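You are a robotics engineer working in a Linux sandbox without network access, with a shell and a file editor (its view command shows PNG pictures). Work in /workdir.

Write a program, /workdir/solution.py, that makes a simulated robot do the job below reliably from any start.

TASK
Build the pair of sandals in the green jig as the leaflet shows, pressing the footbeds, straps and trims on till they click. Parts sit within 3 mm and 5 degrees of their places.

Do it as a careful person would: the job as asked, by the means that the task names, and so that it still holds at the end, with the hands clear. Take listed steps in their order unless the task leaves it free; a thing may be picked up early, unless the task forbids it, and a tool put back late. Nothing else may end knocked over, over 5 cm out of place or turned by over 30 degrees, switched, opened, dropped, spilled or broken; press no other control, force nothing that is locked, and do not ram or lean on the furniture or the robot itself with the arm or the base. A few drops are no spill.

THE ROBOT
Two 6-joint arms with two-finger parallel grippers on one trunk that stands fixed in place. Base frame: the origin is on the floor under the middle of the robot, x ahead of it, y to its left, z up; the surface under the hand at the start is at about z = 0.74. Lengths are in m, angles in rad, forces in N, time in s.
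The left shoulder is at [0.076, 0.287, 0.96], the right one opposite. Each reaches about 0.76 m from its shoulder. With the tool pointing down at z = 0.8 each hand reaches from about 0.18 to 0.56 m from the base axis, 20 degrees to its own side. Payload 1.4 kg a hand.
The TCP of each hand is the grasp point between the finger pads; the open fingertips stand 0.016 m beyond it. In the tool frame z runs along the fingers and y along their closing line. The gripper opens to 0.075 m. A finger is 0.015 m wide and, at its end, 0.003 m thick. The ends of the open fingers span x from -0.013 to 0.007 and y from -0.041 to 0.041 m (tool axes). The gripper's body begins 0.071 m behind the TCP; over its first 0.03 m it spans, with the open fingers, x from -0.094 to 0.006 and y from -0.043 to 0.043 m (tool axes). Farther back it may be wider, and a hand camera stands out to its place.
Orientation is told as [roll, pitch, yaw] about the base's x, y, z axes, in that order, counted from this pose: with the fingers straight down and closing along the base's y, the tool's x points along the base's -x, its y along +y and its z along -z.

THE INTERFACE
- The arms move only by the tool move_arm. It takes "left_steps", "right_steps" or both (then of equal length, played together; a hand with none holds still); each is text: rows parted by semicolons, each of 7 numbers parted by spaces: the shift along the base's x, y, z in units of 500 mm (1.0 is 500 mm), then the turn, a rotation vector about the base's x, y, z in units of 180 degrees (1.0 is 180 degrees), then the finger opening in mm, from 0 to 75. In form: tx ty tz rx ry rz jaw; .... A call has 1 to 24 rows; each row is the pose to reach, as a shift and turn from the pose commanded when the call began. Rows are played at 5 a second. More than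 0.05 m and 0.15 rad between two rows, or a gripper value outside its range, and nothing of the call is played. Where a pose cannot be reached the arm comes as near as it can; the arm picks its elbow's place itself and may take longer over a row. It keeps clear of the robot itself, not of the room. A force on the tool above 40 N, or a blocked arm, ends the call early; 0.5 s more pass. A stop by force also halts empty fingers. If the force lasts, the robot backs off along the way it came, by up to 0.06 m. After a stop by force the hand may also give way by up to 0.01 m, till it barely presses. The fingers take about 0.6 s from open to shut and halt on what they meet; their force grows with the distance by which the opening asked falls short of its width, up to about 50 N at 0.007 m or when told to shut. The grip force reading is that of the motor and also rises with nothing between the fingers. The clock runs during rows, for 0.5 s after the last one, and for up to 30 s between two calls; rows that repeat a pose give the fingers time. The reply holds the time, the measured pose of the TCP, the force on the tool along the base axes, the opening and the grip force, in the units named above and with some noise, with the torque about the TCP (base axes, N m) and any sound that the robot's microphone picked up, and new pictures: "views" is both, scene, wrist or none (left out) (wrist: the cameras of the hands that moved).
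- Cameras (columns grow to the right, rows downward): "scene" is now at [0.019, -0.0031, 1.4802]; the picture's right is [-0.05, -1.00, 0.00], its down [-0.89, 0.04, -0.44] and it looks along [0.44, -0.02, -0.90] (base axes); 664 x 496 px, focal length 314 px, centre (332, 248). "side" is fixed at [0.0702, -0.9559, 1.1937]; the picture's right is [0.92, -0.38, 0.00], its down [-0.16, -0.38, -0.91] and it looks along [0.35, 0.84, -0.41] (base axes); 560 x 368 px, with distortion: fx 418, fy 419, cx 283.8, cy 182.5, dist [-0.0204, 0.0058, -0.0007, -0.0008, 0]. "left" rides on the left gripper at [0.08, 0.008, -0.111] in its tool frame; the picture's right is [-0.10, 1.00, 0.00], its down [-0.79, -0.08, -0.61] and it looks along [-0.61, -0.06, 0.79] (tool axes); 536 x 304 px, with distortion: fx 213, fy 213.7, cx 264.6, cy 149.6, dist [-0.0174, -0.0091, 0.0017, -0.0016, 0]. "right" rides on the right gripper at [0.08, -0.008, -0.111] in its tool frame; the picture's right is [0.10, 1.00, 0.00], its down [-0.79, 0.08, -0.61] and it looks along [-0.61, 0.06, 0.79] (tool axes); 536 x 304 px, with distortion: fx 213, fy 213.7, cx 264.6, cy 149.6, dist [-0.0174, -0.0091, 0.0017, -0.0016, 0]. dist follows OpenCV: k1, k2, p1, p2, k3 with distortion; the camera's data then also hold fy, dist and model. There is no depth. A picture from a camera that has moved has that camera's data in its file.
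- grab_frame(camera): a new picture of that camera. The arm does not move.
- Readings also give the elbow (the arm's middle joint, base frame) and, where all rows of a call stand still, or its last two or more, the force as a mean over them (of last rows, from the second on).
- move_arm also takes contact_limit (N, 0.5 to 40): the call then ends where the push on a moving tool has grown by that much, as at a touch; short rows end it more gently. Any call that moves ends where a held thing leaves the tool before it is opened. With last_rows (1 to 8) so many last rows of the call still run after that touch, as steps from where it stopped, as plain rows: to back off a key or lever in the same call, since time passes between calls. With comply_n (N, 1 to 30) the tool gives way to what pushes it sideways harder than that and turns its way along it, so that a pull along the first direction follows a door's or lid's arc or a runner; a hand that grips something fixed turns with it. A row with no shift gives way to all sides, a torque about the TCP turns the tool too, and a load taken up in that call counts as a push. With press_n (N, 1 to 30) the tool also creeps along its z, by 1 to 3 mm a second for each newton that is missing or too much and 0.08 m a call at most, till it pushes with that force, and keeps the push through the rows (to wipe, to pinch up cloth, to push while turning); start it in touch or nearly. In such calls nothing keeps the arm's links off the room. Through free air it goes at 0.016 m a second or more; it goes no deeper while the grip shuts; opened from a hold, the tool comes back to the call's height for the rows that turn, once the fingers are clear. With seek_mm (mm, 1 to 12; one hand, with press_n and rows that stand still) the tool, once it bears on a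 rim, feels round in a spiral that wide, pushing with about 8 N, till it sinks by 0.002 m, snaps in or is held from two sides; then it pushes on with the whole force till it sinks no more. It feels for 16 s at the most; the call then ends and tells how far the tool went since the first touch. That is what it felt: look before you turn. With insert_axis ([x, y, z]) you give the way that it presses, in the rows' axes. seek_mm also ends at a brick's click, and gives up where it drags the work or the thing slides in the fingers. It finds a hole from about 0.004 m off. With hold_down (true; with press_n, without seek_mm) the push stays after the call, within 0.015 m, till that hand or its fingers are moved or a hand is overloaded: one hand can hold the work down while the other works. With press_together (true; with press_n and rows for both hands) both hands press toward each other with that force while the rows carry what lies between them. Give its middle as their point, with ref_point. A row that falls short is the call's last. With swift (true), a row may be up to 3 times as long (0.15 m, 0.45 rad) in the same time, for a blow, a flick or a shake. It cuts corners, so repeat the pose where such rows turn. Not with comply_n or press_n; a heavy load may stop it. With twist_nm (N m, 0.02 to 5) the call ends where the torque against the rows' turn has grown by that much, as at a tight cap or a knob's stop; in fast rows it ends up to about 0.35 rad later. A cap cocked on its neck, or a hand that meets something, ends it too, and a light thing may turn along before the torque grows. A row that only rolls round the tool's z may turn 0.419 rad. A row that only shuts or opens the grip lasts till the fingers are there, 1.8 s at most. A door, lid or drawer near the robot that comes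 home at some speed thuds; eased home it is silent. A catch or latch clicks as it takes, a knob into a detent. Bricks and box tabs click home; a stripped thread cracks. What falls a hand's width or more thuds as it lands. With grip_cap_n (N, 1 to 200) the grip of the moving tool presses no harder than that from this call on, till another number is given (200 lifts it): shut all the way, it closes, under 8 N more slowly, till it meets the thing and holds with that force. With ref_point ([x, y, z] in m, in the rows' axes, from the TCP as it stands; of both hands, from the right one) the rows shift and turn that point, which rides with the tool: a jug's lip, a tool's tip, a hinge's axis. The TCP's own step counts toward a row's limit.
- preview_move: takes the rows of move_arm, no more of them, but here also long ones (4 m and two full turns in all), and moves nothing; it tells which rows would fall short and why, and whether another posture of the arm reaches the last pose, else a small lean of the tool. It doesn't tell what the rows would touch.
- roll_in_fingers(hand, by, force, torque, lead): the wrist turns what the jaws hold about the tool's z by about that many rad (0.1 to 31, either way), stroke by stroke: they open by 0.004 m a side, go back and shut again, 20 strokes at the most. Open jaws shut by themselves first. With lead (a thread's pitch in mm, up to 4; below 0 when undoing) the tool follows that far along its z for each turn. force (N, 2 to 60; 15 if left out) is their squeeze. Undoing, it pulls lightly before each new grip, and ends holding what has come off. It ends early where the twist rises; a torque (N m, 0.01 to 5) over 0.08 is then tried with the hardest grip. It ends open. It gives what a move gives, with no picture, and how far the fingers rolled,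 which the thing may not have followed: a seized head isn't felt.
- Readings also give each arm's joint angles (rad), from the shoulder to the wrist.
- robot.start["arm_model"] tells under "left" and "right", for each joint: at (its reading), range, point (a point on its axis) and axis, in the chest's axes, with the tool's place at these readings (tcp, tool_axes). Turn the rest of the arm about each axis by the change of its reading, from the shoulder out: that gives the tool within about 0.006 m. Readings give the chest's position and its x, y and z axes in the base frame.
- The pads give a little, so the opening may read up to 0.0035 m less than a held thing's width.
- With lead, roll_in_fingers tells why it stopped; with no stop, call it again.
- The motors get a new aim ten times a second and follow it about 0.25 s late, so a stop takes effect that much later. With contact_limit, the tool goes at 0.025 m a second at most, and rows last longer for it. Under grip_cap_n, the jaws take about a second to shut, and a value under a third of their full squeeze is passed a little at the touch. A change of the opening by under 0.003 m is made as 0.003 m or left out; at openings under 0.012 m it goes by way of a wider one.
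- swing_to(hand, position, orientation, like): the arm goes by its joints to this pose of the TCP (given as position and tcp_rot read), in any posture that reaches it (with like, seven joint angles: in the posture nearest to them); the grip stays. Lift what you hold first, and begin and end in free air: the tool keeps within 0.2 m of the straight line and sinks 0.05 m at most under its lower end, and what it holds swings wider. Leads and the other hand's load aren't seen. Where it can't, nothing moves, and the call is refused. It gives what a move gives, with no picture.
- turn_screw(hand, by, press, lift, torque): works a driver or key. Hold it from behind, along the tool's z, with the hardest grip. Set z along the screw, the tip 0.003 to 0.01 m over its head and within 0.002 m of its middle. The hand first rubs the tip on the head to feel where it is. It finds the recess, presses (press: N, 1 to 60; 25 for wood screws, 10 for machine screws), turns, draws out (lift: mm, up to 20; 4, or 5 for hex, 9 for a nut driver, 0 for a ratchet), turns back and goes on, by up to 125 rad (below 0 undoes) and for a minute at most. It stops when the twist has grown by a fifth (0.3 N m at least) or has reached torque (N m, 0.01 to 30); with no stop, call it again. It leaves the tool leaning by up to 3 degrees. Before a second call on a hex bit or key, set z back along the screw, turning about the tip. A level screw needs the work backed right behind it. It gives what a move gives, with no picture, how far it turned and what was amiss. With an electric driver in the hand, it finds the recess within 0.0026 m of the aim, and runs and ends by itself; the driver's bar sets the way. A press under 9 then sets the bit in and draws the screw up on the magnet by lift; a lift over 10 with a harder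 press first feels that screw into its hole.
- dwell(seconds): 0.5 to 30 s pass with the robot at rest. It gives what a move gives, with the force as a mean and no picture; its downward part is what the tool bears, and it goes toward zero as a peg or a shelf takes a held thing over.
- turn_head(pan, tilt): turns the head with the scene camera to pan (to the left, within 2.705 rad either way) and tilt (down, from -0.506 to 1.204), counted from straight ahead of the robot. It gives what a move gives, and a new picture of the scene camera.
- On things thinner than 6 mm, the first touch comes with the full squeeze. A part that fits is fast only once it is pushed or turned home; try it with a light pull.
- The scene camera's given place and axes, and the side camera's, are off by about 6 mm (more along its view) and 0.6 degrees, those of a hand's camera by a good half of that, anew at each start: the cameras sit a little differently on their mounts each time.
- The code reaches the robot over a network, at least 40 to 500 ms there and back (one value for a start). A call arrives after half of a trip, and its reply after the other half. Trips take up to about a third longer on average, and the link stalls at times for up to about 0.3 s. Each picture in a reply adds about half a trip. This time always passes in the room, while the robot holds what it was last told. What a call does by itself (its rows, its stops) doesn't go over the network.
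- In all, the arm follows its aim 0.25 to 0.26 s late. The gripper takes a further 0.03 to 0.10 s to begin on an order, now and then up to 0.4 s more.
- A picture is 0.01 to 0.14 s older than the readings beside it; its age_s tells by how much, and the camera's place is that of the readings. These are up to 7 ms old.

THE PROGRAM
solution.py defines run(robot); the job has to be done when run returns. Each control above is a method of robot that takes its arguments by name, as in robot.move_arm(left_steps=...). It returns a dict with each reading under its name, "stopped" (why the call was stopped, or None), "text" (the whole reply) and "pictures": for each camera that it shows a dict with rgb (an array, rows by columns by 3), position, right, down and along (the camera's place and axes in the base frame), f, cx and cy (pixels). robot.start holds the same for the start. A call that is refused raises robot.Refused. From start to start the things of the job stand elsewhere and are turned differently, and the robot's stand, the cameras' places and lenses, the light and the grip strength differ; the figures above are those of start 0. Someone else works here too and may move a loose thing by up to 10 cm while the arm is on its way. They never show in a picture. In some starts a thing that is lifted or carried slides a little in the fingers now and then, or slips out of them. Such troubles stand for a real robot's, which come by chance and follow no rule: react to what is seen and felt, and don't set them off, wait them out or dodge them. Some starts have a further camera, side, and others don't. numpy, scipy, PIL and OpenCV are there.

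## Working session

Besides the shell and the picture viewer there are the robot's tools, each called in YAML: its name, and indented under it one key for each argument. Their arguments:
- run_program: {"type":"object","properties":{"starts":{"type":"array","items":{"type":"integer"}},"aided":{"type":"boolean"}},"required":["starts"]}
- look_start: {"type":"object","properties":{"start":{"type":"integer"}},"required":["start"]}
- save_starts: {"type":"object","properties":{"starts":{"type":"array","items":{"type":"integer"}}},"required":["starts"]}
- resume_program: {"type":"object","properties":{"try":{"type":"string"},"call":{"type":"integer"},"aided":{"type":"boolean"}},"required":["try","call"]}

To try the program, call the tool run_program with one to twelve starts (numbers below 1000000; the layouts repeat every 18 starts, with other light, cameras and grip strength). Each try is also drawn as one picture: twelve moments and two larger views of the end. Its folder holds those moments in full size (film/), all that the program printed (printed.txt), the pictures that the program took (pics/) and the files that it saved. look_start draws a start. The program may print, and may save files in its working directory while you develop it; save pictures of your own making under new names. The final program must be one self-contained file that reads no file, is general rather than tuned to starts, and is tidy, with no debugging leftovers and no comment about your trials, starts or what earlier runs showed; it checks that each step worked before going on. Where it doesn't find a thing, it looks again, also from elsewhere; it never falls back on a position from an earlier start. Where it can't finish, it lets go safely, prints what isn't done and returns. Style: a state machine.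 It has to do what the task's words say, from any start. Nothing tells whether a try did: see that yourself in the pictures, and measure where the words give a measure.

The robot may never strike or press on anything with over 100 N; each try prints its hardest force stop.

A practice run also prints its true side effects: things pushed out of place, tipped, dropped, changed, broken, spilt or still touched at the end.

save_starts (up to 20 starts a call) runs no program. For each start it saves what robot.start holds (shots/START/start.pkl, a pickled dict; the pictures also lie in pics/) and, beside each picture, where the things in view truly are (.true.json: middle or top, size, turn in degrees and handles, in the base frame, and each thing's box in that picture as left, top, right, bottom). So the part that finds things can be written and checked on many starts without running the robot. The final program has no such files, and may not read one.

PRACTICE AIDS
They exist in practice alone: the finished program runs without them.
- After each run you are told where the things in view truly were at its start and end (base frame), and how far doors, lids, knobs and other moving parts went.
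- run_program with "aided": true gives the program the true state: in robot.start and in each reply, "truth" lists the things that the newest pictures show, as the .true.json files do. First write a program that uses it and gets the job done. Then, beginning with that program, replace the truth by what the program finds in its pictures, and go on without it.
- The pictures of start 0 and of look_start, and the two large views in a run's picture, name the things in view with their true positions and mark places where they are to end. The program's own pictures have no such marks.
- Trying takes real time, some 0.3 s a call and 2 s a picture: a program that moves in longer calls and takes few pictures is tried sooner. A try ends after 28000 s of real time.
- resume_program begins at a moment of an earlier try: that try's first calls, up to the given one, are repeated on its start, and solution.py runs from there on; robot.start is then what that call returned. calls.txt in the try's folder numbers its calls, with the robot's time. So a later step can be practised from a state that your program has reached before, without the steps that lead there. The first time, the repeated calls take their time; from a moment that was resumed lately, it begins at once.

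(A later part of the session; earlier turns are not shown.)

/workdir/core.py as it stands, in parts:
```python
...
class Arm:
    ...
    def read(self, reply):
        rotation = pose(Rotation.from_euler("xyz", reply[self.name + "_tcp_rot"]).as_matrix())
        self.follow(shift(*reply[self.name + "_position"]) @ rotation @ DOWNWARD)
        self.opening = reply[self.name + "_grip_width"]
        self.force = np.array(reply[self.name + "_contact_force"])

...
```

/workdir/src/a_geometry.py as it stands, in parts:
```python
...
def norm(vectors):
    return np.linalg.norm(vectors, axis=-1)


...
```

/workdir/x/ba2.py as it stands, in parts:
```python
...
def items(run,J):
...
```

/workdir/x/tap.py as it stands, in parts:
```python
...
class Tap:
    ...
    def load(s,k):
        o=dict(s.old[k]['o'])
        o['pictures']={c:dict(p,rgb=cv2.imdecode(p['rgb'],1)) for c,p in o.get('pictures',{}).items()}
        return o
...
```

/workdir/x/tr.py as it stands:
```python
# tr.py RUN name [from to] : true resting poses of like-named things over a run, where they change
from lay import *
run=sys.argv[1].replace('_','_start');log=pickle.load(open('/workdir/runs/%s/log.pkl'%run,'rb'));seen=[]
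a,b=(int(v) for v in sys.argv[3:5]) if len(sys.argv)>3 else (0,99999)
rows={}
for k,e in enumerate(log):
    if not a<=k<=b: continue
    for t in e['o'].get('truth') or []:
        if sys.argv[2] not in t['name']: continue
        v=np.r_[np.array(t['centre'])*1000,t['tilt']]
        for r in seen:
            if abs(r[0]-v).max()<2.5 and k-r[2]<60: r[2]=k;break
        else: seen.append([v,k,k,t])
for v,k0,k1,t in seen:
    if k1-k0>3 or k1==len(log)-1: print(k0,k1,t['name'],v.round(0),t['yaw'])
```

run_program:
  starts: [174,179,192,193,194,195,196,197,198,199,200,201]
  aided: true

```text
start 174: the program ran to its end; ended at 1414 s after 769 calls; force stops 0; side effects: none; picture: runs/041_start174/film.png
truly, at the start (base frame, m): left outsole middle [0.37, 0.137, 0.757], turned -89.0 degrees; left cork platform middle [0.417, -0.353, 0.75], turned 97.0 degrees; right outsole middle [0.403, -0.229, 0.757], turned -88.0 degrees; right cork platform middle [0.453, 0.288, 0.75], turned 99.0 degrees; left footbed middle [0.419, 0.495, 0.745], turned 20.0 degrees; toe strap middle [0.267, 0.251, 0.752], turned 130.0 degrees; leather flower middle [0.179, 0.279, 0.745], turned 157.0 degrees; instep strap middle [0.198, 0.161, 0.753], turned 175.0 degrees; dress buckle middle [0.193, -0.149, 0.744], turned -30.0 degrees; ankle strap middle [0.232, 0.439, 0.751], turned 74.0 degrees; dome stud middle [0.245, 0.354, 0.746], turned -133.0 degrees; right footbed middle [0.357, -0.517, 0.745], turned 108.0 degrees; toe strap middle [0.213, -0.27, 0.752], turned 22.0 degrees; leather flower middle [0.208, -0.343, 0.745], turned -177.0 degrees; instep strap middle [0.182, -0.447, 0.753], turned 91.0 degrees; dress buckle middle [0.18, 0.012,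 0.744], turned 141.0 degrees
truly, at the end (base frame, m): left outsole middle [0.349, 0.028, 0.765], turned -89.0 degrees; left cork platform middle [0.35, 0.027, 0.767], turned -90.0 degrees; right outsole middle [0.35, -0.088, 0.765], turned -90.0 degrees; right cork platform middle [0.35, -0.088, 0.767], turned -90.0 degrees; left footbed middle [0.349, 0.028, 0.783], turned -90.0 degrees; toe strap middle [0.421, 0.028, 0.801], turned 90.0 degrees; leather flower middle [0.421, 0.028, 0.823], turned -89.0 degrees; instep strap middle [0.375, 0.028, 0.809], turned 90.0 degrees; dress buckle middle [0.376, -0.088, 0.838], turned 90.0 degrees; ankle strap middle [0.297, 0.027, 0.818], turned -90.0 degrees; dome stud middle [0.297, 0.027, 0.858], turned -26.0 degrees; right footbed middle [0.35, -0.088, 0.783], turned -90.0 degrees; toe strap middle [0.422, -0.088, 0.801], turned -90.0 degrees; leather flower middle [0.422, -0.088, 0.823], turned 151.0 degrees; instep strap middle [0.376, -0.087, 0.809], turned 90.0 degrees; dress buckle middle [0.375, 0.028, 0.838], turned 90.0 degrees
Both sandals are built.

start 179: the program ran to its end; ended at 1184 s after 782 calls; force stops 0; side effects: none; picture: runs/041_start179/film.png
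truly, at the start (base frame, m): left outsole middle [0.446, 0.232, 0.757], turned -84.0 degrees; left cork platform middle [0.451, -0.244, 0.75], turned -90.0 degrees; right outsole middle [0.416, -0.12, 0.757], turned -98.0 degrees; right cork platform middle [0.473, 0.373, 0.75], turned -90.0 degrees; left footbed middle [0.401, 0.56, 0.745], turned -89.0 degrees; toe strap middle [0.231, 0.567, 0.752], turned 172.0 degrees; leather flower middle [0.221, 0.477, 0.745], turned -131.0 degrees; instep strap middle [0.301, 0.376, 0.753], turned -76.0 degrees; dress buckle middle [0.209, 0.142, 0.744], turned 171.0 degrees; ankle strap middle [0.215, 0.217, 0.751], turned 110.0 degrees; dome stud middle [0.23, -0.036, 0.746], turned 0.0 degrees; right footbed middle [0.449, -0.397, 0.745], turned -97.0 degrees; toe strap middle [0.214, -0.363, 0.752], turned 76.0 degrees; leather flower middle [0.199, -0.255, 0.745], turned -15.0 degrees; instep strap middle [0.245, -0.482, 0.753], turned -2.0 degrees; dress buckle middle [0.214, -0.161, 0.744], turned -152.0 degrees
truly, at the end (base frame, m): left outsole middle [0.399, 0.129, 0.765], turned -90.0 degrees; left cork platform middle [0.4, 0.129, 0.767], turned -90.0 degrees; right outsole middle [0.401, 0.013, 0.765], turned -90.0 degrees; right cork platform middle [0.402, 0.012, 0.767], turned -90.0 degrees; left footbed middle [0.399, 0.129, 0.783], turned -90.0 degrees; toe strap middle [0.471, 0.129, 0.801], turned -91.0 degrees; leather flower middle [0.471, 0.129, 0.823], turned -89.0 degrees; instep strap middle [0.425, 0.128, 0.809], turned -90.0 degrees; dress buckle middle [0.425, 0.128, 0.838], turned 91.0 degrees; ankle strap middle [0.348, 0.128, 0.818], turned 90.0 degrees; dome stud middle [0.349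, 0.013, 0.858], turned -147.0 degrees; right footbed middle [0.401, 0.013, 0.783], turned -90.0 degrees; toe strap middle [0.473, 0.012, 0.801], turned 90.0 degrees; leather flower middle [0.473, 0.012, 0.823], turned -92.0 degrees; instep strap middle [0.427, 0.013, 0.809], turned 90.0 degrees; dress buckle middle [0.427, 0.013, 0.838], turned 90.0 degrees
Setback: the buckle does not go into its place in this grasp
Setback: there is no way to go on with the buckle
Both sandals are built.

start 192: the program ran to its end; ended at 1538 s after 907 calls; force stops 0; side effects: none; picture: runs/041_start192/film.png
truly, at the start (base frame, m): left outsole middle [0.37, 0.137, 0.757], turned -89.0 degrees; left cork platform middle [0.417, -0.353, 0.75], turned 97.0 degrees; right outsole middle [0.403, -0.229, 0.757], turned -88.0 degrees; right cork platform middle [0.453, 0.288, 0.75], turned 99.0 degrees; left footbed middle [0.419, 0.495, 0.745], turned 20.0 degrees; toe strap middle [0.267, 0.251, 0.752], turned 130.0 degrees; leather flower middle [0.179, 0.279, 0.745], turned 157.0 degrees; instep strap middle [0.198, 0.161, 0.753], turned 175.0 degrees; dress buckle middle [0.193, -0.149, 0.744], turned -30.0 degrees; ankle strap middle [0.232, 0.439, 0.751], turned 74.0 degrees; dome stud middle [0.245, 0.354, 0.746], turned -133.0 degrees; right footbed middle [0.357, -0.517, 0.745], turned 108.0 degrees; toe strap middle [0.213, -0.27, 0.752], turned 22.0 degrees; leather flower middle [0.208, -0.343, 0.745], turned -177.0 degrees; instep strap middle [0.182, -0.447, 0.753], turned 91.0 degrees; dress buckle middle [0.18, 0.012, 0.744], turned 141.0 degrees
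truly, at the end (base frame, m): left outsole middle [0.349, 0.027, 0.765], turned -90.0 degrees; left cork platform middle [0.349, 0.027, 0.767], turned -90.0 degrees; right outsole middle [0.349, -0.089, 0.765], turned -90.0 degrees; right cork platform middle [0.348, -0.089, 0.767], turned -90.0 degrees; left footbed middle [0.349, 0.027, 0.783], turned -90.0 degrees; toe strap middle [0.421, 0.027, 0.801], turned 90.0 degrees; leather flower middle [0.421, 0.027, 0.823], turned 150.0 degrees; instep strap middle [0.375, 0.028, 0.809], turned 91.0 degrees; dress buckle middle [0.375, -0.089, 0.838], turned 90.0 degrees; ankle strap middle [0.297, 0.026, 0.818], turned -91.0 degrees; dome stud middle [0.297, 0.027, 0.858], turned -27.0 degrees; right footbed middle [0.349, -0.089, 0.783], turned -90.0 degrees; toe strap middle [0.42, -0.088, 0.801], turned -89.0 degrees; leather flower middle [0.42, -0.089, 0.823], turned 151.0 degrees; instep strap middle [0.375, -0.088, 0.809], turned 91.0 degrees; dress buckle middle [0.375, 0.027, 0.838], turned 91.0 degrees
Both sandals are built.

start 193: the program ran to its end; ended at 1199 s after 809 calls; force stops 0; side effects: none; picture: runs/041_start193/film.png
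truly, at the start (base frame, m): left outsole middle [0.518, 0.225, 0.757], turned -90.0 degrees; left cork platform middle [0.519, -0.311, 0.75], turned -90.0 degrees; right outsole middle [0.518, -0.185, 0.757], turned -90.0 degrees; right cork platform middle [0.544, 0.348, 0.75], turned -88.0 degrees; left footbed middle [0.549, 0.488, 0.745], turned -86.0 degrees; toe strap middle [0.337, 0.361, 0.761], turned -121.0 degrees; leather flower middle [0.303, 0.143, 0.745], turned 83.0 degrees; instep strap middle [0.345, 0.268, 0.753], turned -8.0 degrees; dress buckle middle [0.313, 0.059, 0.744], turned -119.0 degrees; ankle strap middle [0.362, 0.474, 0.751], turned 34.0 degrees; dome stud middle [0.527, 0.153, 0.746], turned 87.0 degrees; right footbed middle [0.518, -0.415, 0.745], turned -90.0 degrees; toe strap middle [0.336, -0.253, 0.752], turned 22.0 degrees; leather flower middle [0.325, -0.347, 0.745], turned -57.0 degrees; instep strap middle [0.339, -0.44, 0.753], turned 4.0 degrees; dress buckle middle [0.313, -0.125, 0.744], turned -115.0 degrees
truly, at the end (base frame, m): left outsole middle [0.499, 0.079, 0.765], turned -90.0 degrees; left cork platform middle [0.5, 0.08, 0.767], turned -90.0 degrees; right outsole middle [0.499, -0.038, 0.765], turned -90.0 degrees; right cork platform middle [0.499, -0.038, 0.767], turned -89.0 degrees; left footbed middle [0.499, 0.079, 0.783], turned -90.0 degrees; toe strap middle [0.571, 0.079, 0.801], turned -90.0 degrees; leather flower middle [0.571, 0.079, 0.823], turned 150.0 degrees; instep strap middle [0.525, 0.08, 0.809], turned 90.0 degrees; dress buckle middle [0.525, 0.079, 0.838], turned 90.0 degrees; ankle strap middle [0.448, 0.079, 0.818], turned 90.0 degrees; dome stud middle [0.448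, 0.079, 0.858], turned 73.0 degrees; right footbed middle [0.499, -0.038, 0.783], turned -90.0 degrees; toe strap middle [0.57, -0.037, 0.801], turned -90.0 degrees; leather flower middle [0.57, -0.037, 0.823], turned -90.0 degrees; instep strap middle [0.525, -0.038, 0.809], turned -89.0 degrees; dress buckle middle [0.525, -0.037, 0.838], turned -90.0 degrees
Setback: the cork does not go into its place in this grasp
Both sandals are built.

start 194: the program ran to its end; ended at 1388 s after 875 calls; force stops 0; side effects: none; picture: runs/041_start194/film.png
truly, at the start (base frame, m): left outsole middle [0.445, 0.11, 0.757], turned -95.0 degrees; left cork platform middle [0.483, -0.406, 0.75], turned -87.0 degrees; right outsole middle [0.444, -0.283, 0.757], turned -96.0 degrees; right cork platform middle [0.605, 0.259, 0.75], turned 101.0 degrees; left footbed middle [0.484, 0.485, 0.745], turned -179.0 degrees; toe strap middle [0.225, 0.248, 0.752], turned -128.0 degrees; leather flower middle [0.322, 0.217, 0.745], turned -161.0 degrees; instep strap middle [0.211, 0.101, 0.753], turned -108.0 degrees; dress buckle middle [0.241, -0.122, 0.744], turned -78.0 degrees; ankle strap middle [0.282, 0.373, 0.751], turned -153.0 degrees; dome stud middle [0.284, 0.16, 0.746], turned 45.0 degrees; right footbed middle [0.562, -0.531, 0.745], turned -92.0 degrees; toe strap middle [0.262, -0.23, 0.752], turned -153.0 degrees; leather flower middle [0.197, -0.19, 0.745], turned -43.0 degrees; instep strap middle [0.333, -0.559, 0.753], turned -4.0 degrees; dress buckle middle [0.253, -0.333, 0.744], turned 95.0 degrees
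truly, at the end (base frame, m): left outsole middle [0.4, -0.021, 0.765], turned -90.0 degrees; left cork platform middle [0.4, -0.021, 0.767], turned -90.0 degrees; right outsole middle [0.399, -0.137, 0.765], turned -90.0 degrees; right cork platform middle [0.399, -0.137, 0.767], turned -90.0 degrees; left footbed middle [0.4, -0.021, 0.783], turned -91.0 degrees; toe strap middle [0.472, -0.022, 0.801], turned 90.0 degrees; leather flower middle [0.472, -0.022, 0.823], turned -90.0 degrees; instep strap middle [0.426, -0.021, 0.809], turned 89.0 degrees; dress buckle middle [0.426, -0.022, 0.838], turned -90.0 degrees; ankle strap middle [0.349, -0.02, 0.818], turned 90.0 degrees; dome stud middle [0.349, -0.021, 0.858], turned -43.0 degrees; right footbed middle [0.399, -0.137, 0.783], turned -90.0 degrees; toe strap middle [0.47, -0.136, 0.801], turned -90.0 degrees; leather flower middle [0.47, -0.136, 0.823], turned -29.0 degrees; instep strap middle [0.425, -0.137, 0.809], turned -90.0 degrees; dress buckle middle [0.425, -0.137, 0.838], turned 89.0 degrees
Setback: the flower is not held as it should be
Both sandals are built.

start 195: the program ran to its end; ended at 1145 s after 715 calls; force stops 0; side effects: none; picture: runs/041_start195/film.png
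truly, at the start (base frame, m): left outsole middle [0.485, 0.216, 0.757], turned -90.0 degrees; left cork platform middle [0.522, -0.335, 0.75], turned -111.0 degrees; right outsole middle [0.494, -0.157, 0.757], turned -85.0 degrees; right cork platform middle [0.474, 0.334, 0.75], turned -85.0 degrees; left footbed middle [0.59, 0.478, 0.745], turned -91.0 degrees; toe strap middle [0.252, 0.238, 0.752], turned -97.0 degrees; leather flower middle [0.321, 0.235, 0.745], turned 60.0 degrees; instep strap middle [0.271, 0.504, 0.753], turned 102.0 degrees; dress buckle middle [0.328, 0.174, 0.744], turned 154.0 degrees; ankle strap middle [0.299, 0.361, 0.751], turned 72.0 degrees; dome stud middle [0.298, -0.057, 0.746], turned 77.0 degrees; right footbed middle [0.509, -0.496, 0.745], turned -90.0 degrees; toe strap middle [0.312, -0.174, 0.752], turned 70.0 degrees; leather flower middle [0.303, -0.267, 0.745], turned 108.0 degrees; instep strap middle [0.306, -0.382, 0.753], turned -144.0 degrees; dress buckle middle [0.25, -0.015, 0.744], turned 109.0 degrees
truly, at the end (base frame, m): left outsole middle [0.45, 0.079, 0.765], turned -90.0 degrees; left cork platform middle [0.45, 0.079, 0.767], turned -90.0 degrees; right outsole middle [0.449, -0.04, 0.765], turned -90.0 degrees; right cork platform middle [0.449, -0.039, 0.767], turned -90.0 degrees; left footbed middle [0.45, 0.079, 0.783], turned -89.0 degrees; toe strap middle [0.522, 0.079, 0.801], turned 90.0 degrees; leather flower middle [0.522, 0.079, 0.823], turned 150.0 degrees; instep strap middle [0.476, 0.078, 0.809], turned -89.0 degrees; dress buckle middle [0.476, 0.078, 0.838], turned -90.0 degrees; ankle strap middle [0.398, 0.077, 0.818], turned -90.0 degrees; dome stud middle [0.397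, -0.039, 0.858], turned 64.0 degrees; right footbed middle [0.449, -0.04, 0.783], turned -90.0 degrees; toe strap middle [0.521, -0.039, 0.801], turned 89.0 degrees; leather flower middle [0.521, -0.039, 0.823], turned 30.0 degrees; instep strap middle [0.475, -0.04, 0.809], turned -90.0 degrees; dress buckle middle [0.475, -0.039, 0.838], turned 90.0 degrees
Both sandals are built.

start 196: the program ran to its end; ended at 1137 s after 727 calls; force stops 0; side effects: none; picture: runs/041_start196/film.png
truly, at the start (base frame, m): left outsole middle [0.418, 0.175, 0.757], turned -90.0 degrees; left cork platform middle [0.418, -0.35, 0.75], turned -90.0 degrees; right outsole middle [0.442, -0.238, 0.757], turned -94.0 degrees; right cork platform middle [0.432, 0.286, 0.75], turned -92.0 degrees; left footbed middle [0.466, 0.481, 0.745], turned 154.0 degrees; toe strap middle [0.226, 0.262, 0.752], turned -62.0 degrees; leather flower middle [0.249, 0.149, 0.745], turned 157.0 degrees; instep strap middle [0.333, 0.488, 0.753], turned -86.0 degrees; dress buckle middle [0.203, -0.129, 0.744], turned 11.0 degrees; ankle strap middle [0.247, 0.367, 0.751], turned 73.0 degrees; dome stud middle [0.236, 0.09, 0.746], turned 109.0 degrees; right footbed middle [0.444, -0.455, 0.745], turned -91.0 degrees; toe strap middle [0.246, -0.214, 0.752], turned 18.0 degrees; leather flower middle [0.289, -0.465, 0.745], turned 176.0 degrees; instep strap middle [0.292, -0.569, 0.753], turned 89.0 degrees; dress buckle middle [0.199, -0.017, 0.744], turned 80.0 degrees
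truly, at the end (base frame, m): left outsole middle [0.399, 0.029, 0.765], turned -89.0 degrees; left cork platform middle [0.399, 0.029, 0.767], turned -89.0 degrees; right outsole middle [0.399, -0.089, 0.765], turned -90.0 degrees; right cork platform middle [0.399, -0.089, 0.767], turned -90.0 degrees; left footbed middle [0.399, 0.029, 0.783], turned -89.0 degrees; toe strap middle [0.47, 0.029, 0.801], turned 91.0 degrees; leather flower middle [0.47, 0.029, 0.823], turned -148.0 degrees; instep strap middle [0.425, 0.029, 0.809], turned 91.0 degrees; dress buckle middle [0.425, 0.028, 0.838], turned -89.0 degrees; ankle strap middle [0.347, 0.028, 0.818], turned 91.0 degrees; dome stud middle [0.348, -0.088, 0.858], turned -14.0 degrees; right footbed middle [0.399, -0.089, 0.783], turned -90.0 degrees; toe strap middle [0.471, -0.089, 0.801], turned -90.0 degrees; leather flower middle [0.471, -0.089, 0.823], turned -89.0 degrees; instep strap middle [0.425, -0.089, 0.809], turned -90.0 degrees; dress buckle middle [0.425, -0.089, 0.838], turned 90.0 degrees
Setback: there is no way to go on with the buckle
Both sandals are built.

start 197: the program ran to its end; ended at 1172 s after 761 calls; force stops 0; side effects: none; picture: runs/041_start197/film.png
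truly, at the start (base frame, m): left outsole middle [0.446, 0.232, 0.757], turned -84.0 degrees; left cork platform middle [0.451, -0.244, 0.75], turned -90.0 degrees; right outsole middle [0.416, -0.12, 0.757], turned -98.0 degrees; right cork platform middle [0.473, 0.373, 0.75], turned -90.0 degrees; left footbed middle [0.401, 0.56, 0.745], turned -89.0 degrees; toe strap middle [0.231, 0.567, 0.752], turned 172.0 degrees; leather flower middle [0.221, 0.477, 0.745], turned -131.0 degrees; instep strap middle [0.301, 0.376, 0.753], turned -76.0 degrees; dress buckle middle [0.209, 0.142, 0.744], turned 171.0 degrees; ankle strap middle [0.215, 0.217, 0.751], turned 110.0 degrees; dome stud middle [0.23, -0.036, 0.746], turned 0.0 degrees; right footbed middle [0.449, -0.397, 0.745], turned -97.0 degrees; toe strap middle [0.214, -0.363, 0.752], turned 76.0 degrees; leather flower middle [0.199, -0.255, 0.745], turned -15.0 degrees; instep strap middle [0.245, -0.482, 0.753], turned -2.0 degrees; dress buckle middle [0.214, -0.161, 0.744], turned -152.0 degrees
truly, at the end (base frame, m): left outsole middle [0.399, 0.129, 0.765], turned -90.0 degrees; left cork platform middle [0.399, 0.129, 0.767], turned -90.0 degrees; right outsole middle [0.4, 0.011, 0.765], turned -90.0 degrees; right cork platform middle [0.4, 0.011, 0.767], turned -90.0 degrees; left footbed middle [0.399, 0.129, 0.783], turned -90.0 degrees; toe strap middle [0.471, 0.129, 0.801], turned -90.0 degrees; leather flower middle [0.471, 0.129, 0.823], turned -90.0 degrees; instep strap middle [0.425, 0.128, 0.809], turned -90.0 degrees; dress buckle middle [0.425, 0.129, 0.838], turned 90.0 degrees; ankle strap middle [0.348, 0.129, 0.818], turned 90.0 degrees; dome stud middle [0.348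, 0.012, 0.858], turned -148.0 degrees; right footbed middle [0.4, 0.011, 0.783], turned -90.0 degrees; toe strap middle [0.471, 0.011, 0.801], turned 89.0 degrees; leather flower middle [0.471, 0.011, 0.823], turned -91.0 degrees; instep strap middle [0.426, 0.012, 0.809], turned 90.0 degrees; dress buckle middle [0.426, 0.012, 0.838], turned -91.0 degrees
Both sandals are built.

start 198: the program ran to its end; ended at 1463 s after 854 calls; force stops 0; side effects: none; picture: runs/041_start198/film.png
truly, at the start (base frame, m): left outsole middle [0.492, 0.138, 0.757], turned -82.0 degrees; left cork platform middle [0.464, -0.336, 0.75], turned -108.0 degrees; right outsole middle [0.415, -0.197, 0.757], turned -93.0 degrees; right cork platform middle [0.471, 0.29, 0.75], turned -82.0 degrees; left footbed middle [0.499, 0.523, 0.745], turned -177.0 degrees; toe strap middle [0.292, 0.423, 0.752], turned 61.0 degrees; leather flower middle [0.288, 0.079, 0.745], turned 137.0 degrees; instep strap middle [0.309, 0.164, 0.753], turned -52.0 degrees; dress buckle middle [0.236, -0.057, 0.744], turned -48.0 degrees; ankle strap middle [0.227, 0.324, 0.751], turned -97.0 degrees; dome stud middle [0.23, -0.117, 0.746], turned 153.0 degrees; right footbed middle [0.639, -0.48, 0.745], turned -88.0 degrees; toe strap middle [0.279, 0.019, 0.752], turned 174.0 degrees; leather flower middle [0.25, -0.193, 0.745], turned -96.0 degrees; instep strap middle [0.269, -0.342, 0.753], turned 71.0 degrees; dress buckle middle [0.293, -0.115, 0.744], turned 89.0 degrees
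truly, at the end (base frame, m): left outsole middle [0.45, 0.028, 0.765], turned -90.0 degrees; left cork platform middle [0.451, 0.027, 0.767], turned -90.0 degrees; right outsole middle [0.449, -0.088, 0.765], turned -90.0 degrees; right cork platform middle [0.449, -0.088, 0.767], turned -90.0 degrees; left footbed middle [0.45, 0.028, 0.783], turned -90.0 degrees; toe strap middle [0.522, 0.027, 0.801], turned -90.0 degrees; leather flower middle [0.522, 0.027, 0.823], turned 151.0 degrees; instep strap middle [0.476, 0.028, 0.809], turned 90.0 degrees; dress buckle middle [0.476, 0.027, 0.838], turned -90.0 degrees; ankle strap middle [0.399, 0.027, 0.818], turned 90.0 degrees; dome stud middle [0.397, -0.088, 0.858], turned -12.0 degrees; right footbed middle [0.449, -0.088, 0.783], turned -90.0 degrees; toe strap middle [0.521, -0.087, 0.801], turned 90.0 degrees; leather flower middle [0.521, -0.087, 0.823], turned -150.0 degrees; instep strap middle [0.475, -0.088, 0.809], turned -90.0 degrees; dress buckle middle [0.475, -0.087, 0.838], turned 90.0 degrees
Setback: something is in the way of the left hand
Both sandals are built.

start 199: the program ran to its end; ended at 1430 s after 830 calls; force stops 0; side effects: none; picture: runs/041_start199/film.png
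truly, at the start (base frame, m): left outsole middle [0.497, 0.187, 0.757], turned -85.0 degrees; left cork platform middle [0.518, -0.3, 0.75], turned -90.0 degrees; right outsole middle [0.526, -0.197, 0.757], turned -89.0 degrees; right cork platform middle [0.523, 0.336, 0.75], turned -91.0 degrees; left footbed middle [0.698, 0.496, 0.745], turned -86.0 degrees; toe strap middle [0.341, 0.326, 0.752], turned 31.0 degrees; leather flower middle [0.299, 0.124, 0.745], turned -70.0 degrees; instep strap middle [0.345, 0.244, 0.769], turned -90.0 degrees; dress buckle middle [0.282, 0.189, 0.744], turned 52.0 degrees; ankle strap middle [0.341, 0.516, 0.751], turned -71.0 degrees; dome stud middle [0.392, -0.119, 0.746], turned 112.0 degrees; right footbed middle [0.518, -0.415, 0.745], turned -90.0 degrees; toe strap middle [0.353, -0.255, 0.752], turned -90.0 degrees; leather flower middle [0.325, -0.055, 0.745], turned -169.0 degrees; instep strap middle [0.388, -0.533, 0.753], turned 25.0 degrees; dress buckle middle [0.333, 0.013, 0.744], turned -118.0 degrees
truly, at the end (base frame, m): left outsole middle [0.499, 0.077, 0.765], turned -90.0 degrees; left cork platform middle [0.499, 0.077, 0.767], turned -90.0 degrees; right outsole middle [0.499, -0.038, 0.765], turned -89.0 degrees; right cork platform middle [0.499, -0.039, 0.767], turned -90.0 degrees; left footbed middle [0.499, 0.077, 0.783], turned -90.0 degrees; toe strap middle [0.57, 0.077, 0.801], turned 91.0 degrees; leather flower middle [0.57, 0.077, 0.823], turned -149.0 degrees; instep strap middle [0.525, 0.076, 0.809], turned -90.0 degrees; dress buckle middle [0.525, 0.077, 0.838], turned -90.0 degrees; ankle strap middle [0.447, 0.076, 0.818], turned -91.0 degrees; dome stud middle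 [0.447, 0.076, 0.858], turned 127.0 degrees; right footbed middle [0.499, -0.038, 0.783], turned -90.0 degrees; toe strap middle [0.57, -0.037, 0.801], turned -90.0 degrees; leather flower middle [0.57, -0.037, 0.823], turned 150.0 degrees; instep strap middle [0.525, -0.038, 0.809], turned -89.0 degrees; dress buckle middle [0.525, -0.038, 0.838], turned -90.0 degrees
Setback: the right arm was stopped: stopped in row 6 (right hand): the held thing left the tool; the commanded pose is now the measured one
Setback: the outsole is not held as it should be
Setback: the buckle does not go into its place in this grasp
Setback: there is no way to go on with the buckle
Both sandals are built.

start 200: the program ran to its end; ended at 1206 s after 708 calls; force stops 0; side effects: none; picture: runs/041_start200/film.png
truly, at the start (base frame, m): left outsole middle [0.509, 0.184, 0.757], turned 85.0 degrees; left cork platform middle [0.467, -0.288, 0.75], turned -88.0 degrees; right outsole middle [0.449, -0.164, 0.757], turned -98.0 degrees; right cork platform middle [0.609, 0.328, 0.75], turned -86.0 degrees; left footbed middle [0.529, 0.529, 0.745], turned 25.0 degrees; toe strap middle [0.37, 0.467, 0.752], turned 107.0 degrees; leather flower middle [0.423, 0.293, 0.745], turned -33.0 degrees; instep strap middle [0.311, 0.307, 0.753], turned 160.0 degrees; dress buckle middle [0.301, 0.181, 0.744], turned -95.0 degrees; ankle strap middle [0.277, 0.525, 0.751], turned 107.0 degrees; dome stud middle [0.381, 0.384, 0.746], turned -15.0 degrees; right footbed middle [0.531, -0.45, 0.745], turned -88.0 degrees; toe strap middle [0.264, -0.24, 0.761], turned -63.0 degrees; leather flower middle [0.284, -0.124, 0.745], turned 108.0 degrees; instep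 strap middle [0.363, -0.488, 0.753], turned -177.0 degrees; dress buckle middle [0.266, -0.025, 0.744], turned 119.0 degrees
truly, at the end (base frame, m): left outsole middle [0.449, 0.078, 0.765], turned -90.0 degrees; left cork platform middle [0.449, 0.078, 0.767], turned -90.0 degrees; right outsole middle [0.45, -0.038, 0.765], turned -90.0 degrees; right cork platform middle [0.451, -0.038, 0.767], turned -91.0 degrees; left footbed middle [0.449, 0.078, 0.783], turned -90.0 degrees; toe strap middle [0.52, 0.078, 0.801], turned -90.0 degrees; leather flower middle [0.52, 0.078, 0.823], turned -150.0 degrees; instep strap middle [0.475, 0.077, 0.809], turned -90.0 degrees; dress buckle middle [0.475, 0.078, 0.838], turned -90.0 degrees; ankle strap middle [0.397, 0.077, 0.818], turned -90.0 degrees; dome stud middle [0.397, 0.078, 0.858], turned -149.0 degrees; right footbed middle [0.45, -0.038, 0.783], turned -90.0 degrees; toe strap middle [0.522, -0.038, 0.801], turned -90.0 degrees; leather flower middle [0.522, -0.038, 0.823], turned 30.0 degrees; instep strap middle [0.476, -0.037, 0.809], turned 90.0 degrees; dress buckle middle [0.476, -0.038, 0.838], turned 89.0 degrees
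Setback: the right arm was stopped: stopped in row 6 (right hand): the held thing left the tool; the commanded pose is now the measured one
Setback: the outsole is not held as it should be
Setback: the cork is no longer there
Both sandals are built.

start 201: the program ran to its end; ended at 1155 s after 693 calls; force stops 0; side effects: none; picture: runs/041_start201/film.png
truly, at the start (base frame, m): left outsole middle [0.447, 0.193, 0.757], turned -79.0 degrees; left cork platform middle [0.468, -0.3, 0.75], turned -90.0 degrees; right outsole middle [0.457, -0.181, 0.757], turned -88.0 degrees; right cork platform middle [0.52, 0.337, 0.75], turned -86.0 degrees; left footbed middle [0.567, 0.485, 0.745], turned -76.0 degrees; toe strap middle [0.269, 0.359, 0.752], turned -57.0 degrees; leather flower middle [0.353, 0.355, 0.745], turned 125.0 degrees; instep strap middle [0.295, 0.244, 0.769], turned -90.0 degrees; dress buckle middle [0.251, 0.257, 0.744], turned 88.0 degrees; ankle strap middle [0.262, 0.515, 0.751], turned -52.0 degrees; dome stud middle [0.278, 0.043, 0.746], turned -61.0 degrees; right footbed middle [0.567, -0.418, 0.745], turned -97.0 degrees; toe strap middle [0.269, -0.173, 0.752], turned -64.0 degrees; leather flower middle [0.313, -0.363, 0.745], turned 131.0 degrees; instep strap middle [0.375, -0.522, 0.753], turned 178.0 degrees; dress buckle middle [0.267, 0.148, 0.744], turned -23.0 degrees
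truly, at the end (base frame, m): left outsole middle [0.449, 0.079, 0.765], turned -90.0 degrees; left cork platform middle [0.449, 0.079, 0.767], turned -90.0 degrees; right outsole middle [0.449, -0.039, 0.765], turned -90.0 degrees; right cork platform middle [0.449, -0.039, 0.767], turned -90.0 degrees; left footbed middle [0.449, 0.079, 0.783], turned -90.0 degrees; toe strap middle [0.52, 0.079, 0.801], turned -90.0 degrees; leather flower middle [0.52, 0.079, 0.823], turned 150.0 degrees; instep strap middle [0.475, 0.078, 0.809], turned -90.0 degrees; dress buckle middle [0.475, 0.079, 0.838], turned -90.0 degrees; ankle strap middle [0.397, 0.078, 0.818], turned -90.0 degrees; dome stud middle [0.397, 0.079, 0.858], turned -16.0 degrees; right footbed middle [0.449, -0.039, 0.783], turned -90.0 degrees; toe strap middle [0.521, -0.039, 0.801], turned -90.0 degrees; leather flower middle [0.521, -0.039, 0.823], turned 89.0 degrees; instep strap middle [0.475, -0.038, 0.809], turned 90.0 degrees; dress buckle middle [0.475, -0.038, 0.838], turned -90.0 degrees
Both sandals are built.
```

```bash
cd /workdir; cmp solution.py runs/041_start201/solution.py && echo same; grep -h landed runs/041_*/trace.txt | awk '{print $4,$5}' | sort -k2 -n | awk '{printf "%s:%s ",$1,$2}'; echo; grep -n '!!' runs/041_*/trace.txt | cut -c1-170; cat x/tv.sh
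```

```text
same
toe:-2.7 buckle:-2.2 ankle:-1.9 buckle:-1.8 instep:-1.8 flower:-1.6 toe:-1.1 buckle:-1.0 dome:-0.9 instep:-0.9 buckle:-0.7 cork:-0.7 cork:-0.6 cork:-0.6 instep:-0.6 buckle:-0.5 instep:-0.5 footbed:-0.4 ankle:-0.3 dome:-0.3 footbed:-0.3 ankle:-0.2 ankle:0.0 cork:-0.0 cork:0.0 ankle:0.1 cork:0.5 instep:0.5 footbed:0.7 footbed:0.8 ankle:0.9 ankle:0.9 buckle:1.5 buckle:1.5 buckle:2.0 buckle:2.7 buckle:4.4 
runs/041_start179/trace.txt:672: 653 1013s !! align the buckle does not go into its place in this grasp
runs/041_start179/trace.txt:676: 658 1023s !! inspect there is no way to go on with the buckle
runs/041_start193/trace.txt:204: 197  345s !! align the cork does not go into its place in this grasp
runs/041_start194/trace.txt:600: 663 1123s !! inspect the flower is not held as it should be
runs/041_start196/trace.txt:562: 585  946s !! inspect there is no way to go on with the buckle
runs/041_start198/trace.txt:576: 624 1130s !! take_trim something is in the way of the left hand
runs/041_start199/trace.txt:59:  91  274s !! lift the right arm was stopped: stopped in row 6 (right hand): the held thing left the tool; the commanded pose is now the me
runs/041_start199/trace.txt:62:  95  280s !! inspect the outsole is not held as it should be
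runs/041_start199/trace.txt:736: 712 1228s !! align the buckle does not go into its place in this grasp
runs/041_start199/trace.txt:740: 718 1243s !! inspect there is no way to go on with the buckle
runs/041_start200/trace.txt:51:  73  214s !! lift the right arm was stopped: stopped in row 6 (right hand): the held thing left the tool; the commanded pose is now the me
runs/041_start200/trace.txt:54:  77  220s !! inspect the outsole is not held as it should be
runs/041_start200/trace.txt:129: 147  333s !! take the cork is no longer there
#!/bin/bash
# tv.sh RUN from to : short view of a trace
awk -v a=$2 -v b=$3 '$1>=a && $1<=b' /workdir/runs/${1/_/_start}/trace.txt | grep -v "    fit\|  lower\|recover\|search missing  cpu\|take  cpu\|lift  cpu\|inspect  cpu\|approach  cpu\|bear_down" | sed "s/{'col.*}//; s/ cpu [0-9]*//; s/ rss [0-9]*//; s/ *[0-9]*s / /; s/  */ /g" | cut -c1-130
```

```bash
cd /workdir/x && for a in "179 600 740" "196 565 640" "199 655 790"; do set -- $a; echo "== $1"; ./tv.sh 041_$1 $2 $3 | grep -v "withdraw\|align $\|bring $"| cut -c1-100; done; python3 tr.py 041_196 buckle 560 640
```

```text
== 179
 600 inspect fit w=27.7
 603 measure [-0.7 -0.7 18.9 -3.4 0.2 11.2] aim [0. 0.]
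 605 measure [ 0.8 -0. 11. 0.6 -6.6 6.4] aim [0. 0.]
 609 measure [-0.3 0.2 4.5 4.5 -2.1 2.4] aim [0. 0.]
 609 insert snaps 0
 612 measure [ 0.3 0.7 12.2 1.8 5.4 -1.2] aim [ 0.5 -0.2]
 616 measure [-0.2 0.6 4.3 3.9 2.1 4.3] aim [ 0.5 -0.2]
 616 insert snaps 0
 619 measure [ 0.6 -0. 12.2 -0.9 2.1 -3. ] aim [ 0.5 -0.8]
 625 measure [0.3 0. 4.4 4.5 6.8 1.6] aim [ 0.5 -0.8]
 625 insert snaps 0
 628 measure [ 1.6 -1.4 12.8 -3.3 0.8 -2.9] aim [ 0. -1.2]
 634 measure [ 0.1 -0.2 4.4 6.5 -0.1 -3. ] aim [ 0. -1.2]
 634 insert snaps 0
 637 measure [ 0.4 -1.3 11.6 -1.7 -2.1 0.2] aim [-0.5 -1.2]
 642 measure [ 0.1 -0.2 4.4 2. 1.3 -3.1] aim [-0.5 -1.2]
 642 insert snaps 0
 645 measure [-0.7 -1.8 12.1 1.2 0.3 -1.4] aim [-1. -1.]
 649 measure [ 0.2 -0.3 4.6 5.3 -0.4 -3.2] aim [-1. -1.]
 649 insert snaps 0
 652 measure [-1.3 0.3 12.7 -0.9 2.7 1.3] aim [-1.2 -0.8]
 653 !! align the buckle does not go into its place in this grasp
 658 !! inspect there is no way to go on with the buckle
 660 choose STRAY w 29 buckle side -1 arm 1 at [342. 270.8 744.2] tilt 10
 662 rummage buckle [343.2 269.8 744.7] tilt 3 sc 0.65 sup 0.59
 669 take_trim 
 671 inspect fit w=27.7
 674 measure [ 0.8 0.2 18.4 5.1 -1.9 -0.7] aim [0. 0.]
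 676 measure [-1.1 -1.7 10.6 0.1 3.3 -3.1] aim [0. 0.]
 681 measure [ 0.5 -1.8 4.4 -7.9 -3.1 1.9] aim [0. 0.]
 681 insert snaps 0
 684 measure [-0.1 -0.5 11. -0.1 0.6 0.1] aim [0. 0.2]
 688 measure [-0.3 0.1 0.8 3. 4. 0.2] aim [0. 0.2]
 688 insert snaps 0
 693 press snaps 1
 695 release 
 696 verify [ 0.2 -0.1 -0.7 16.6 0.5 1.2]
 696 choose w 16 dome side 1 arm -1 at [229.7 11.8 746. ] tilt 37
 708 take_trim 
 710 inspect fit w=14.4
 714 measure [ 0.6 -1.1 17.8 -2.3 2.3 1.2] aim [0. 0.]
 716 measure [ 0.3 0.1 9. 6.8 -4.2 0.6] aim [0. 0.]
 721 measure [-0.5 -0.2 5.9 -1.2 2.5 1.8] aim [0. 0.]
 721 insert snaps 0
 725 measure [-1.1 0.7 12.1 0.9 1.3 -1.7] aim [0. 0.]
 730 measure [ 0.1 -0.4 1.3 1.8 4. 3. ] aim [0. 0.]
 730 insert snaps 0
 733 press snaps 1
 735 release 
 736 verify [ 0.2 -0.2 0.3 3.9 -10.6 0. ]
 736 choose w 16 dome side -1 arm -1 at [240.9 -28.9 746. ] tilt 0
== 196
 565 press snaps 1
 567 release 
 568 verify [-0.1 0.1 0.8 -5.4 -7.9 8.9]
 568 choose w 29 buckle side -1 arm 1 at [ 211.6 -133.3 744.2] tilt 0
 579 take_trim 
 585 !! inspect there is no way to go on with the buckle
 587 choose STRAY w 29 buckle side 1 arm 1 at [328.4 255.1 744.2] tilt 10
 589 rummage buckle [328.5 253.3 744.7] tilt 2 sc 0.70 sup 0.64
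 596 take_trim 
 598 inspect fit w=27.8
 601 measure [-0.1 1.6 18. 2.2 1.6 3. ] aim [0. 0.]
 603 measure [ 0.8 -0.3 11.3 -5. 0.3 -2.1] aim [0. 0.]
 608 measure [ 0.1 -0.2 1.5 -0.6 -4.5 -2.4] aim [0. 0.]
 608 insert snaps 0
 613 press snaps 1
 615 release 
 616 verify [-0.3 -0.3 -0.5 8. 2.2 -6.1]
 616 choose w 33 buckle side -1 arm 1 at [212.2 -21.5 744.2] tilt 10
 625 take_trim 
 627 inspect rest w=33.0
 632 landed buckle -0.5
 634 rest 
 634 choose w 33 buckle side -1 arm -1 at [271.3 134.3 744.2] tilt 10
== 199
 656 take_trim 
 658 inspect fit w=27.6
 661 measure [-0.9 0.6 19.7 -1.2 -6.5 -1.1] aim [0. 0.]
 663 measure [ 1.2 0.3 12.4 3.5 -5.2 -1.3] aim [0. 0.]
 667 measure [-0.4 1. 4.2 3.3 -0.6 -0.4] aim [0. 0.]
 667 insert snaps 0
 670 measure [ 0.9 -0.7 10.9 -2.3 -2.6 -3.6] aim [ 0. -0.5]
 676 measure [-1. -0.5 7.9 9.2 1.3 4.3] aim [ 0. -0.5]
 676 insert snaps 0
 681 measure [-0.1 0.5 12.3 0.4 7.2 -0.5] aim [ 0.5 -0.2]
 685 measure [-0.4 0.8 4.6 2.4 -4.3 -2.2] aim [ 0.5 -0.2]
 685 insert snaps 0
 688 measure [ 2.6 -0.9 8.7 -3.1 -7.3 -0.3] aim [ 0.8 -0.5]
 694 measure [-0.6 1.1 4.6 6.1 1.6 -2.2] aim [ 0.8 -0.5]
 694 insert snaps 0
 697 measure [ 0.5 -0.4 10.6 4.1 1.7 -3.9] aim [ 0.8 -0.5]
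 701 measure [ 0.4 -0.8 7.9 5.5 -0.9 3.4] aim [ 0.8 -0.5]
 701 insert snaps 0
 704 measure [ 1.6 -0.4 8.7 -0.3 -4.3 -2.5] aim [1.2 0.5]
 708 measure [-0.4 0.9 4.5 -0.2 1.2 2. ] aim [1.2 0.5]
 708 insert snaps 0
 711 measure [ 2. 1.2 9.3 -2.6 -2.4 -3.6] aim [1.2 0.2]
 712 !! align the buckle does not go into its place in this grasp
 718 !! inspect there is no way to go on with the buckle
 720 rummage buckle None
 720 search missing buckle
 722 rummage buckle None
 722 search missing buckle
 724 choose STRAY w 33 buckle side 1 arm 1 at [368.7 257.3 744.2] tilt 20
 726 rummage buckle [372. 258.6 744.7] tilt 3 sc 0.58 sup 0.52
 726 choose STRAY w 33 buckle side 1 arm 1 at [372. 258.6 744.7] tilt 17
 728 rummage buckle [371.7 258.5 744.8] tilt 4 sc 0.58 sup 0.53
 736 inspect rest w=32.7
 741 landed buckle 4.4
 743 rest 
 743 choose STRAY w 33 buckle side 1 arm 1 at [587.1 201.5 744.2] tilt 37
 745 rummage buckle [584. 201.4 744.7] tilt 3 sc 0.59 sup 0.55
 753 take_trim 
 755 inspect fit w=33.6
 758 measure [-2.4 -0.9 16.5 -4. 0.3 -2. ] aim [0. 0.]
 761 measure [-0. 2. 10.1 -1.3 5.9 5.9] aim [0. 0.]
 767 measure [ 2.6 -0.4 0.3 -7. -9.3 -2.7] aim [0. 0.]
 767 insert snaps 0
 773 press snaps 1
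 775 release 
 776 verify [ 0.2 -0.2 0.5 -1.5 24.8 5.8]
 776 choose w 16 dome side 1 arm -1 at [ 388.3 -119.6 746. ] tilt 22
 787 take_trim 
 789 inspect fit w=14.4
560 579 dress buckle [ 203. -129.  744.    0.] 11.0
560 625 dress buckle [199. -17. 744.   0.] 80.0
584 596 dress buckle [304. 263. 744.   0.] 41.0
606 640 dress buckle [425.  28. 840.   0.] -89.0
632 640 dress buckle [252. 142. 745.   1.] 166.0
```

```bash
cd /workdir/x && cat ends.py; cat lay.py | head -40; python3 - <<'EOF'
import pickle
log=pickle.load(open('/workdir/runs/041_start199/log.pkl','rb'))
for e in log[::-1]:
    if e['o'].get('truth'): print(len(e['o']['truth']),e['o']['truth'][0]);break
EOF
cat ../runs/041_start199/printed.txt | tail -5; ls ../runs/041_start199
```

```text
# ends.py run starts... : last head picture, cropped to the bench
from lay import *
ims=[]
for s in sys.argv[2:]:
    log=pickle.load(open('/workdir/runs/%s_start%s/log.pkl'%(sys.argv[1],s),'rb'))
    k=max(i for i,e in enumerate(log) if 'scene' in (e['o'].get('pictures') or {}))
    im=cv2.imdecode(log[k]['o']['pictures']['scene']['rgb'],1)[165:345,90:574]
    ims.append(label(cv2.resize(im,None,fx=1.6,fy=1.6,interpolation=cv2.INTER_CUBIC),'%s %d'%(s,k)))
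sheet(ims,2)
import sys;sys.path.insert(0,'/workdir')
from core import *
import core,json,glob,pickle,time
exec(open('/workdir/x/dev.py').read())
def layout(s):
    seen=[]
    for f in sorted(glob.glob(f'/workdir/shots/{s}/pics/*.true.json')):
        for t in json.load(open(f))['things']:
            if not any(t['centre']==u['centre'] for u in seen): seen.append(t)
    out=[]
    for t in seen:
        try: k,sd,T=true_part(t)
        except Exception: continue
        if k in KINDS: out.append(Part(k,sd if k in SOLE_HEIGHTS else 1,T))
    return out
def start(s): return pickle.load(open(f'/workdir/shots/{s}/start.pkl','rb'))
WANT=[(k,sd) for k in KINDS for sd in (SIDES if k in SOLE_HEIGHTS else (1,))]
def obs(folder):
    out=[]
    for d in pickle.load(open('/workdir/runs/%s/obs.pkl'%folder,'rb')):
        P=Picture.__new__(Picture);P.rgb=d['rgb'].astype(np.float32);P.size=np.array(P.rgb.shape[1::-1])
        for k in('pose','focal','centre','lens','blocked','call','centres','jig','truth'): setattr(P,k,d[k])
        out.append(P)
    return out
def sheet(ims,cols,dst='/workdir/v/a.png'):
    h=max(i.shape[0] for i in ims);w=max(i.shape[1] for i in ims)
    W=np.zeros((h*((len(ims)+cols-1)//cols),w*min(cols,len(ims)),3),np.uint8)
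    for k,i in enumerate(ims): W[k//cols*h:k//cols*h+i.shape[0],k%cols*w:k%cols*w+i.shape[1]]=i
    cv2.imwrite(dst,W[...,::-1])
def label(im,t):
    im=np.ascontiguousarray(im);cv2.putText(im,t,(3,13),0,.42,(0,0,0),3);cv2.putText(im,t,(3,13),0,.42,(255,255,0),1);return im
def fits(run):
    log=pickle.load(open('/workdir/runs/%s/log.pkl'%run,'rb'));out=pickle.load(open('/workdir/runs/%s/fits.pkl'%run,'rb'))
    sh=lambda n:JIG if n=='jig' else FINGERS[n[1]] if n[0]=='finger' else shape_of(n[0],n[1] if n[0] in SOLE_HEIGHTS else 1)
    class D(dict):
        __getattr__=dict.__getitem__
        @property
        def picture(d):
            P=Picture.__new__(Picture);P.__dict__.update(d['P']);P.rgb=cv2.imdecode(list(log[d.call]['o']['pictures'].values())[0]['rgb'],1).astype(np.float32)
            P.blocked=np.unpackbits(P.blocked)[:P.size.prod()].reshape(P.size[::-1]);return P
16 {'name': 'left outsole', 'centre': [0.499, 0.077, 0.765], 'size': [0.086, 0.235, 0.035], 'yaw': -90.0, 'tilt': 0, 'foot_top_z': [0.748, 0.783]}
Setback: the right arm was stopped: stopped in row 6 (right hand): the held thing left the tool; the commanded pose is now the measured one
Setback: the outsole is not held as it should be
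Setback: the buckle does not go into its place in this grasp
Setback: there is no way to go on with the buckle
Both sandals are built.
calls.txt
film
film.png
finds.pkl
log.pkl
pics
printed.txt
solution.py
trace.txt
```

```bash
cd /workdir/x && cat > acc.py <<'EOF'
# acc.py runs... : true end poses against the nominal places (jig centre rounded to the 1 cm grid)
import sys,glob,pickle,numpy as np,collections
ST={'toe':72,'instep':25.9,'ankle':-51.6,'leather':72,'dress':25.9,'dome':-51.6}
Z={'outsole':765,'cork':767,'footbed':783,'toe':801,'instep':809,'ankle':818,'leather':823,'dress':838,'dome':858}
def rate(things,tag,out):
    o=[t for t in things if 'outsole' in t['name']]
    if len(o)<2: print(tag,'few');return
    J=np.round(np.mean([t['centre'][:2] for t in o],0),2)*1000
    for t in things:
        k=[k for k in Z if k in t['name']][0];c=np.array(t['centre'])*1000
        sd=1 if c[1]>J[1] else -1
        d=c-(J[0]+ST.get(k,0),J[1]+58.1*sd,Z[k])
        per={'leather':60,'dome':1e-6}.get(k,180);yaw=(t['yaw']-90+per/2)%per-per/2
        out[k].append((np.linalg.norm(d),*d,yaw,t['tilt'],tag,sd))
if __name__=='__main__':
    out=collections.defaultdict(list)
    for r in sys.argv[1:]:
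        for f in sorted(glob.glob('/workdir/runs/%s_start*'%r)):
            if 'Both' not in open(f+'/printed.txt').read(): continue
            log=pickle.load(open(f+'/log.pkl','rb'))
            T=[e['o']['truth'] for e in log[-12:] if e['o'].get('truth')]
            rate(max(T[::-1],key=len),f[-12:],out)
    for k,v in out.items():
        a=np.array([x[:6] for x in v]);print(k,len(v),'mean',a[:,1:4].mean(0).round(1),'sd',a[:,1:4].std(0).round(1),'yaw',abs(a[:,4]).max(),'tilt',a[:,5].max(),'worst',[(round(x[0],1),np.round(x[1:4],1).tolist(),x[6][-3:]) for x in sorted(v)[::-1][:3]])
EOF
python3 acc.py 039 040 041
```

```text
outsole 68 mean [-0.7  0.   0. ] sd [0.6 0.9 0. ] yaw 1.0 tilt 0.0 worst [(np.float64(2.1), [-1.0, -1.9, 0.0], '191'), (np.float64(2.1), [-1.0, -1.9, 0.0], '173'), (np.float64(2.1), [-1.0, 1.9, 0.0], '173')]
cork 68 mean [-0.6  0.   0. ] sd [0.8 0.9 0. ] yaw 1.0 tilt 0.0 worst [(np.float64(2.8), [-2.0, -1.9, 0.0], '173'), (np.float64(2.8), [-2.0, 1.9, 0.0], '180'), (np.float64(2.2), [-2.0, -0.9, 0.0], '192')]
footbed 68 mean [-0.7  0.   0. ] sd [0.6 0.9 0. ] yaw 1.0 tilt 0.0 worst [(np.float64(2.1), [-1.0, -1.9, 0.0], '191'), (np.float64(2.1), [-1.0, -1.9, 0.0], '173'), (np.float64(2.1), [-1.0, 1.9, 0.0], '173')]
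toe 68 mean [-1.1  0.1  0. ] sd [0.9 0.9 0. ] yaw 1.0 tilt 0.0 worst [(np.float64(2.9), [-2.0, 2.1, 0.0], '194'), (np.float64(2.3), [-1.0, 2.1, 0.0], '176'), (np.float64(2.3), [-2.0, 1.1, 0.0], '165')]
leather 68 mean [-1.1  0.1  0. ] sd [0.9 0.9 0. ] yaw 5.0 tilt 0.0 worst [(np.float64(2.9), [-2.0, 2.1, 0.0], '194'), (np.float64(2.9), [-2.0, -2.1, 0.0], '183'), (np.float64(2.3), [-1.0, 2.1, 0.0], '176')]
instep 68 mean [-0.6  0.   0. ] sd [0.6 1.  0. ] yaw 1.0 tilt 0.0 worst [(np.float64(2.3), [-0.9, -2.1, 0.0], '169'), (np.float64(2.3), [-0.9, -2.1, 0.0], '199'), (np.float64(2.3), [-0.9, -2.1, 0.0], '183')]
dress 68 mean [-0.6  0.1  0. ] sd [0.6 0.8 0. ] yaw 1.0 tilt 0.0 worst [(np.float64(2.3), [-0.9, 2.1, 0.0], '176'), (np.float64(1.6), [1.1, 1.1, 0.0], '179'), (np.float64(1.6), [1.1, -1.1, 0.0], '176')]
ankle 34 mean [-0.8 -0.5  0. ] sd [0.8 1.  0. ] yaw 1.0 tilt 0.0 worst [(np.float64(2.5), [-1.4, -2.1, 0.0], '192'), (np.float64(2.5), [-1.4, -2.1, 0.0], '177'), (np.float64(2.5), [-1.4, -2.1, 0.0], '183')]
dome 34 mean [-0.8 -0.1  0. ] sd [0.7 0.9 0. ] yaw 1.2122831785222178e-14 tilt 0.0 worst [(np.float64(2.5), [-1.4, -2.1, 0.0], '199'), (np.float64(1.8), [-1.4, -1.1, 0.0], '174'), (np.float64(1.8), [-1.4, -1.1, 0.0], '192')]
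```

```bash
cd /workdir/x && cat > acc2.py <<'EOF'
from acc import *
out=collections.defaultdict(list)
for r in sys.argv[1:]:
    for f in sorted(glob.glob('/workdir/runs/%s_start*'%r)):
        try:
            if 'Both' not in open(f+'/printed.txt').read(): continue
            log=pickle.load(open(f+'/log.pkl','rb'))
            T=[e['o']['truth'] for e in log[-12:] if e['o'].get('truth')]
            rate(max(T[::-1],key=len),f[-12:],out)
        except Exception as e: print(f,e)
for k in('leather','dress'):
    print(k,sorted(collections.Counter(int(abs(x[4])) for x in out[k]).items()),[(x[6],x[7],x[4]) for x in out[k] if abs(x[4])>=3])
EOF
python3 acc2.py 039 040 041
```

```text
leather [(0, 33), (1, 28), (2, 6), (5, 1)] [('039_start166', -1, 5.0)]
dress [(0, 47), (1, 21)] []
```

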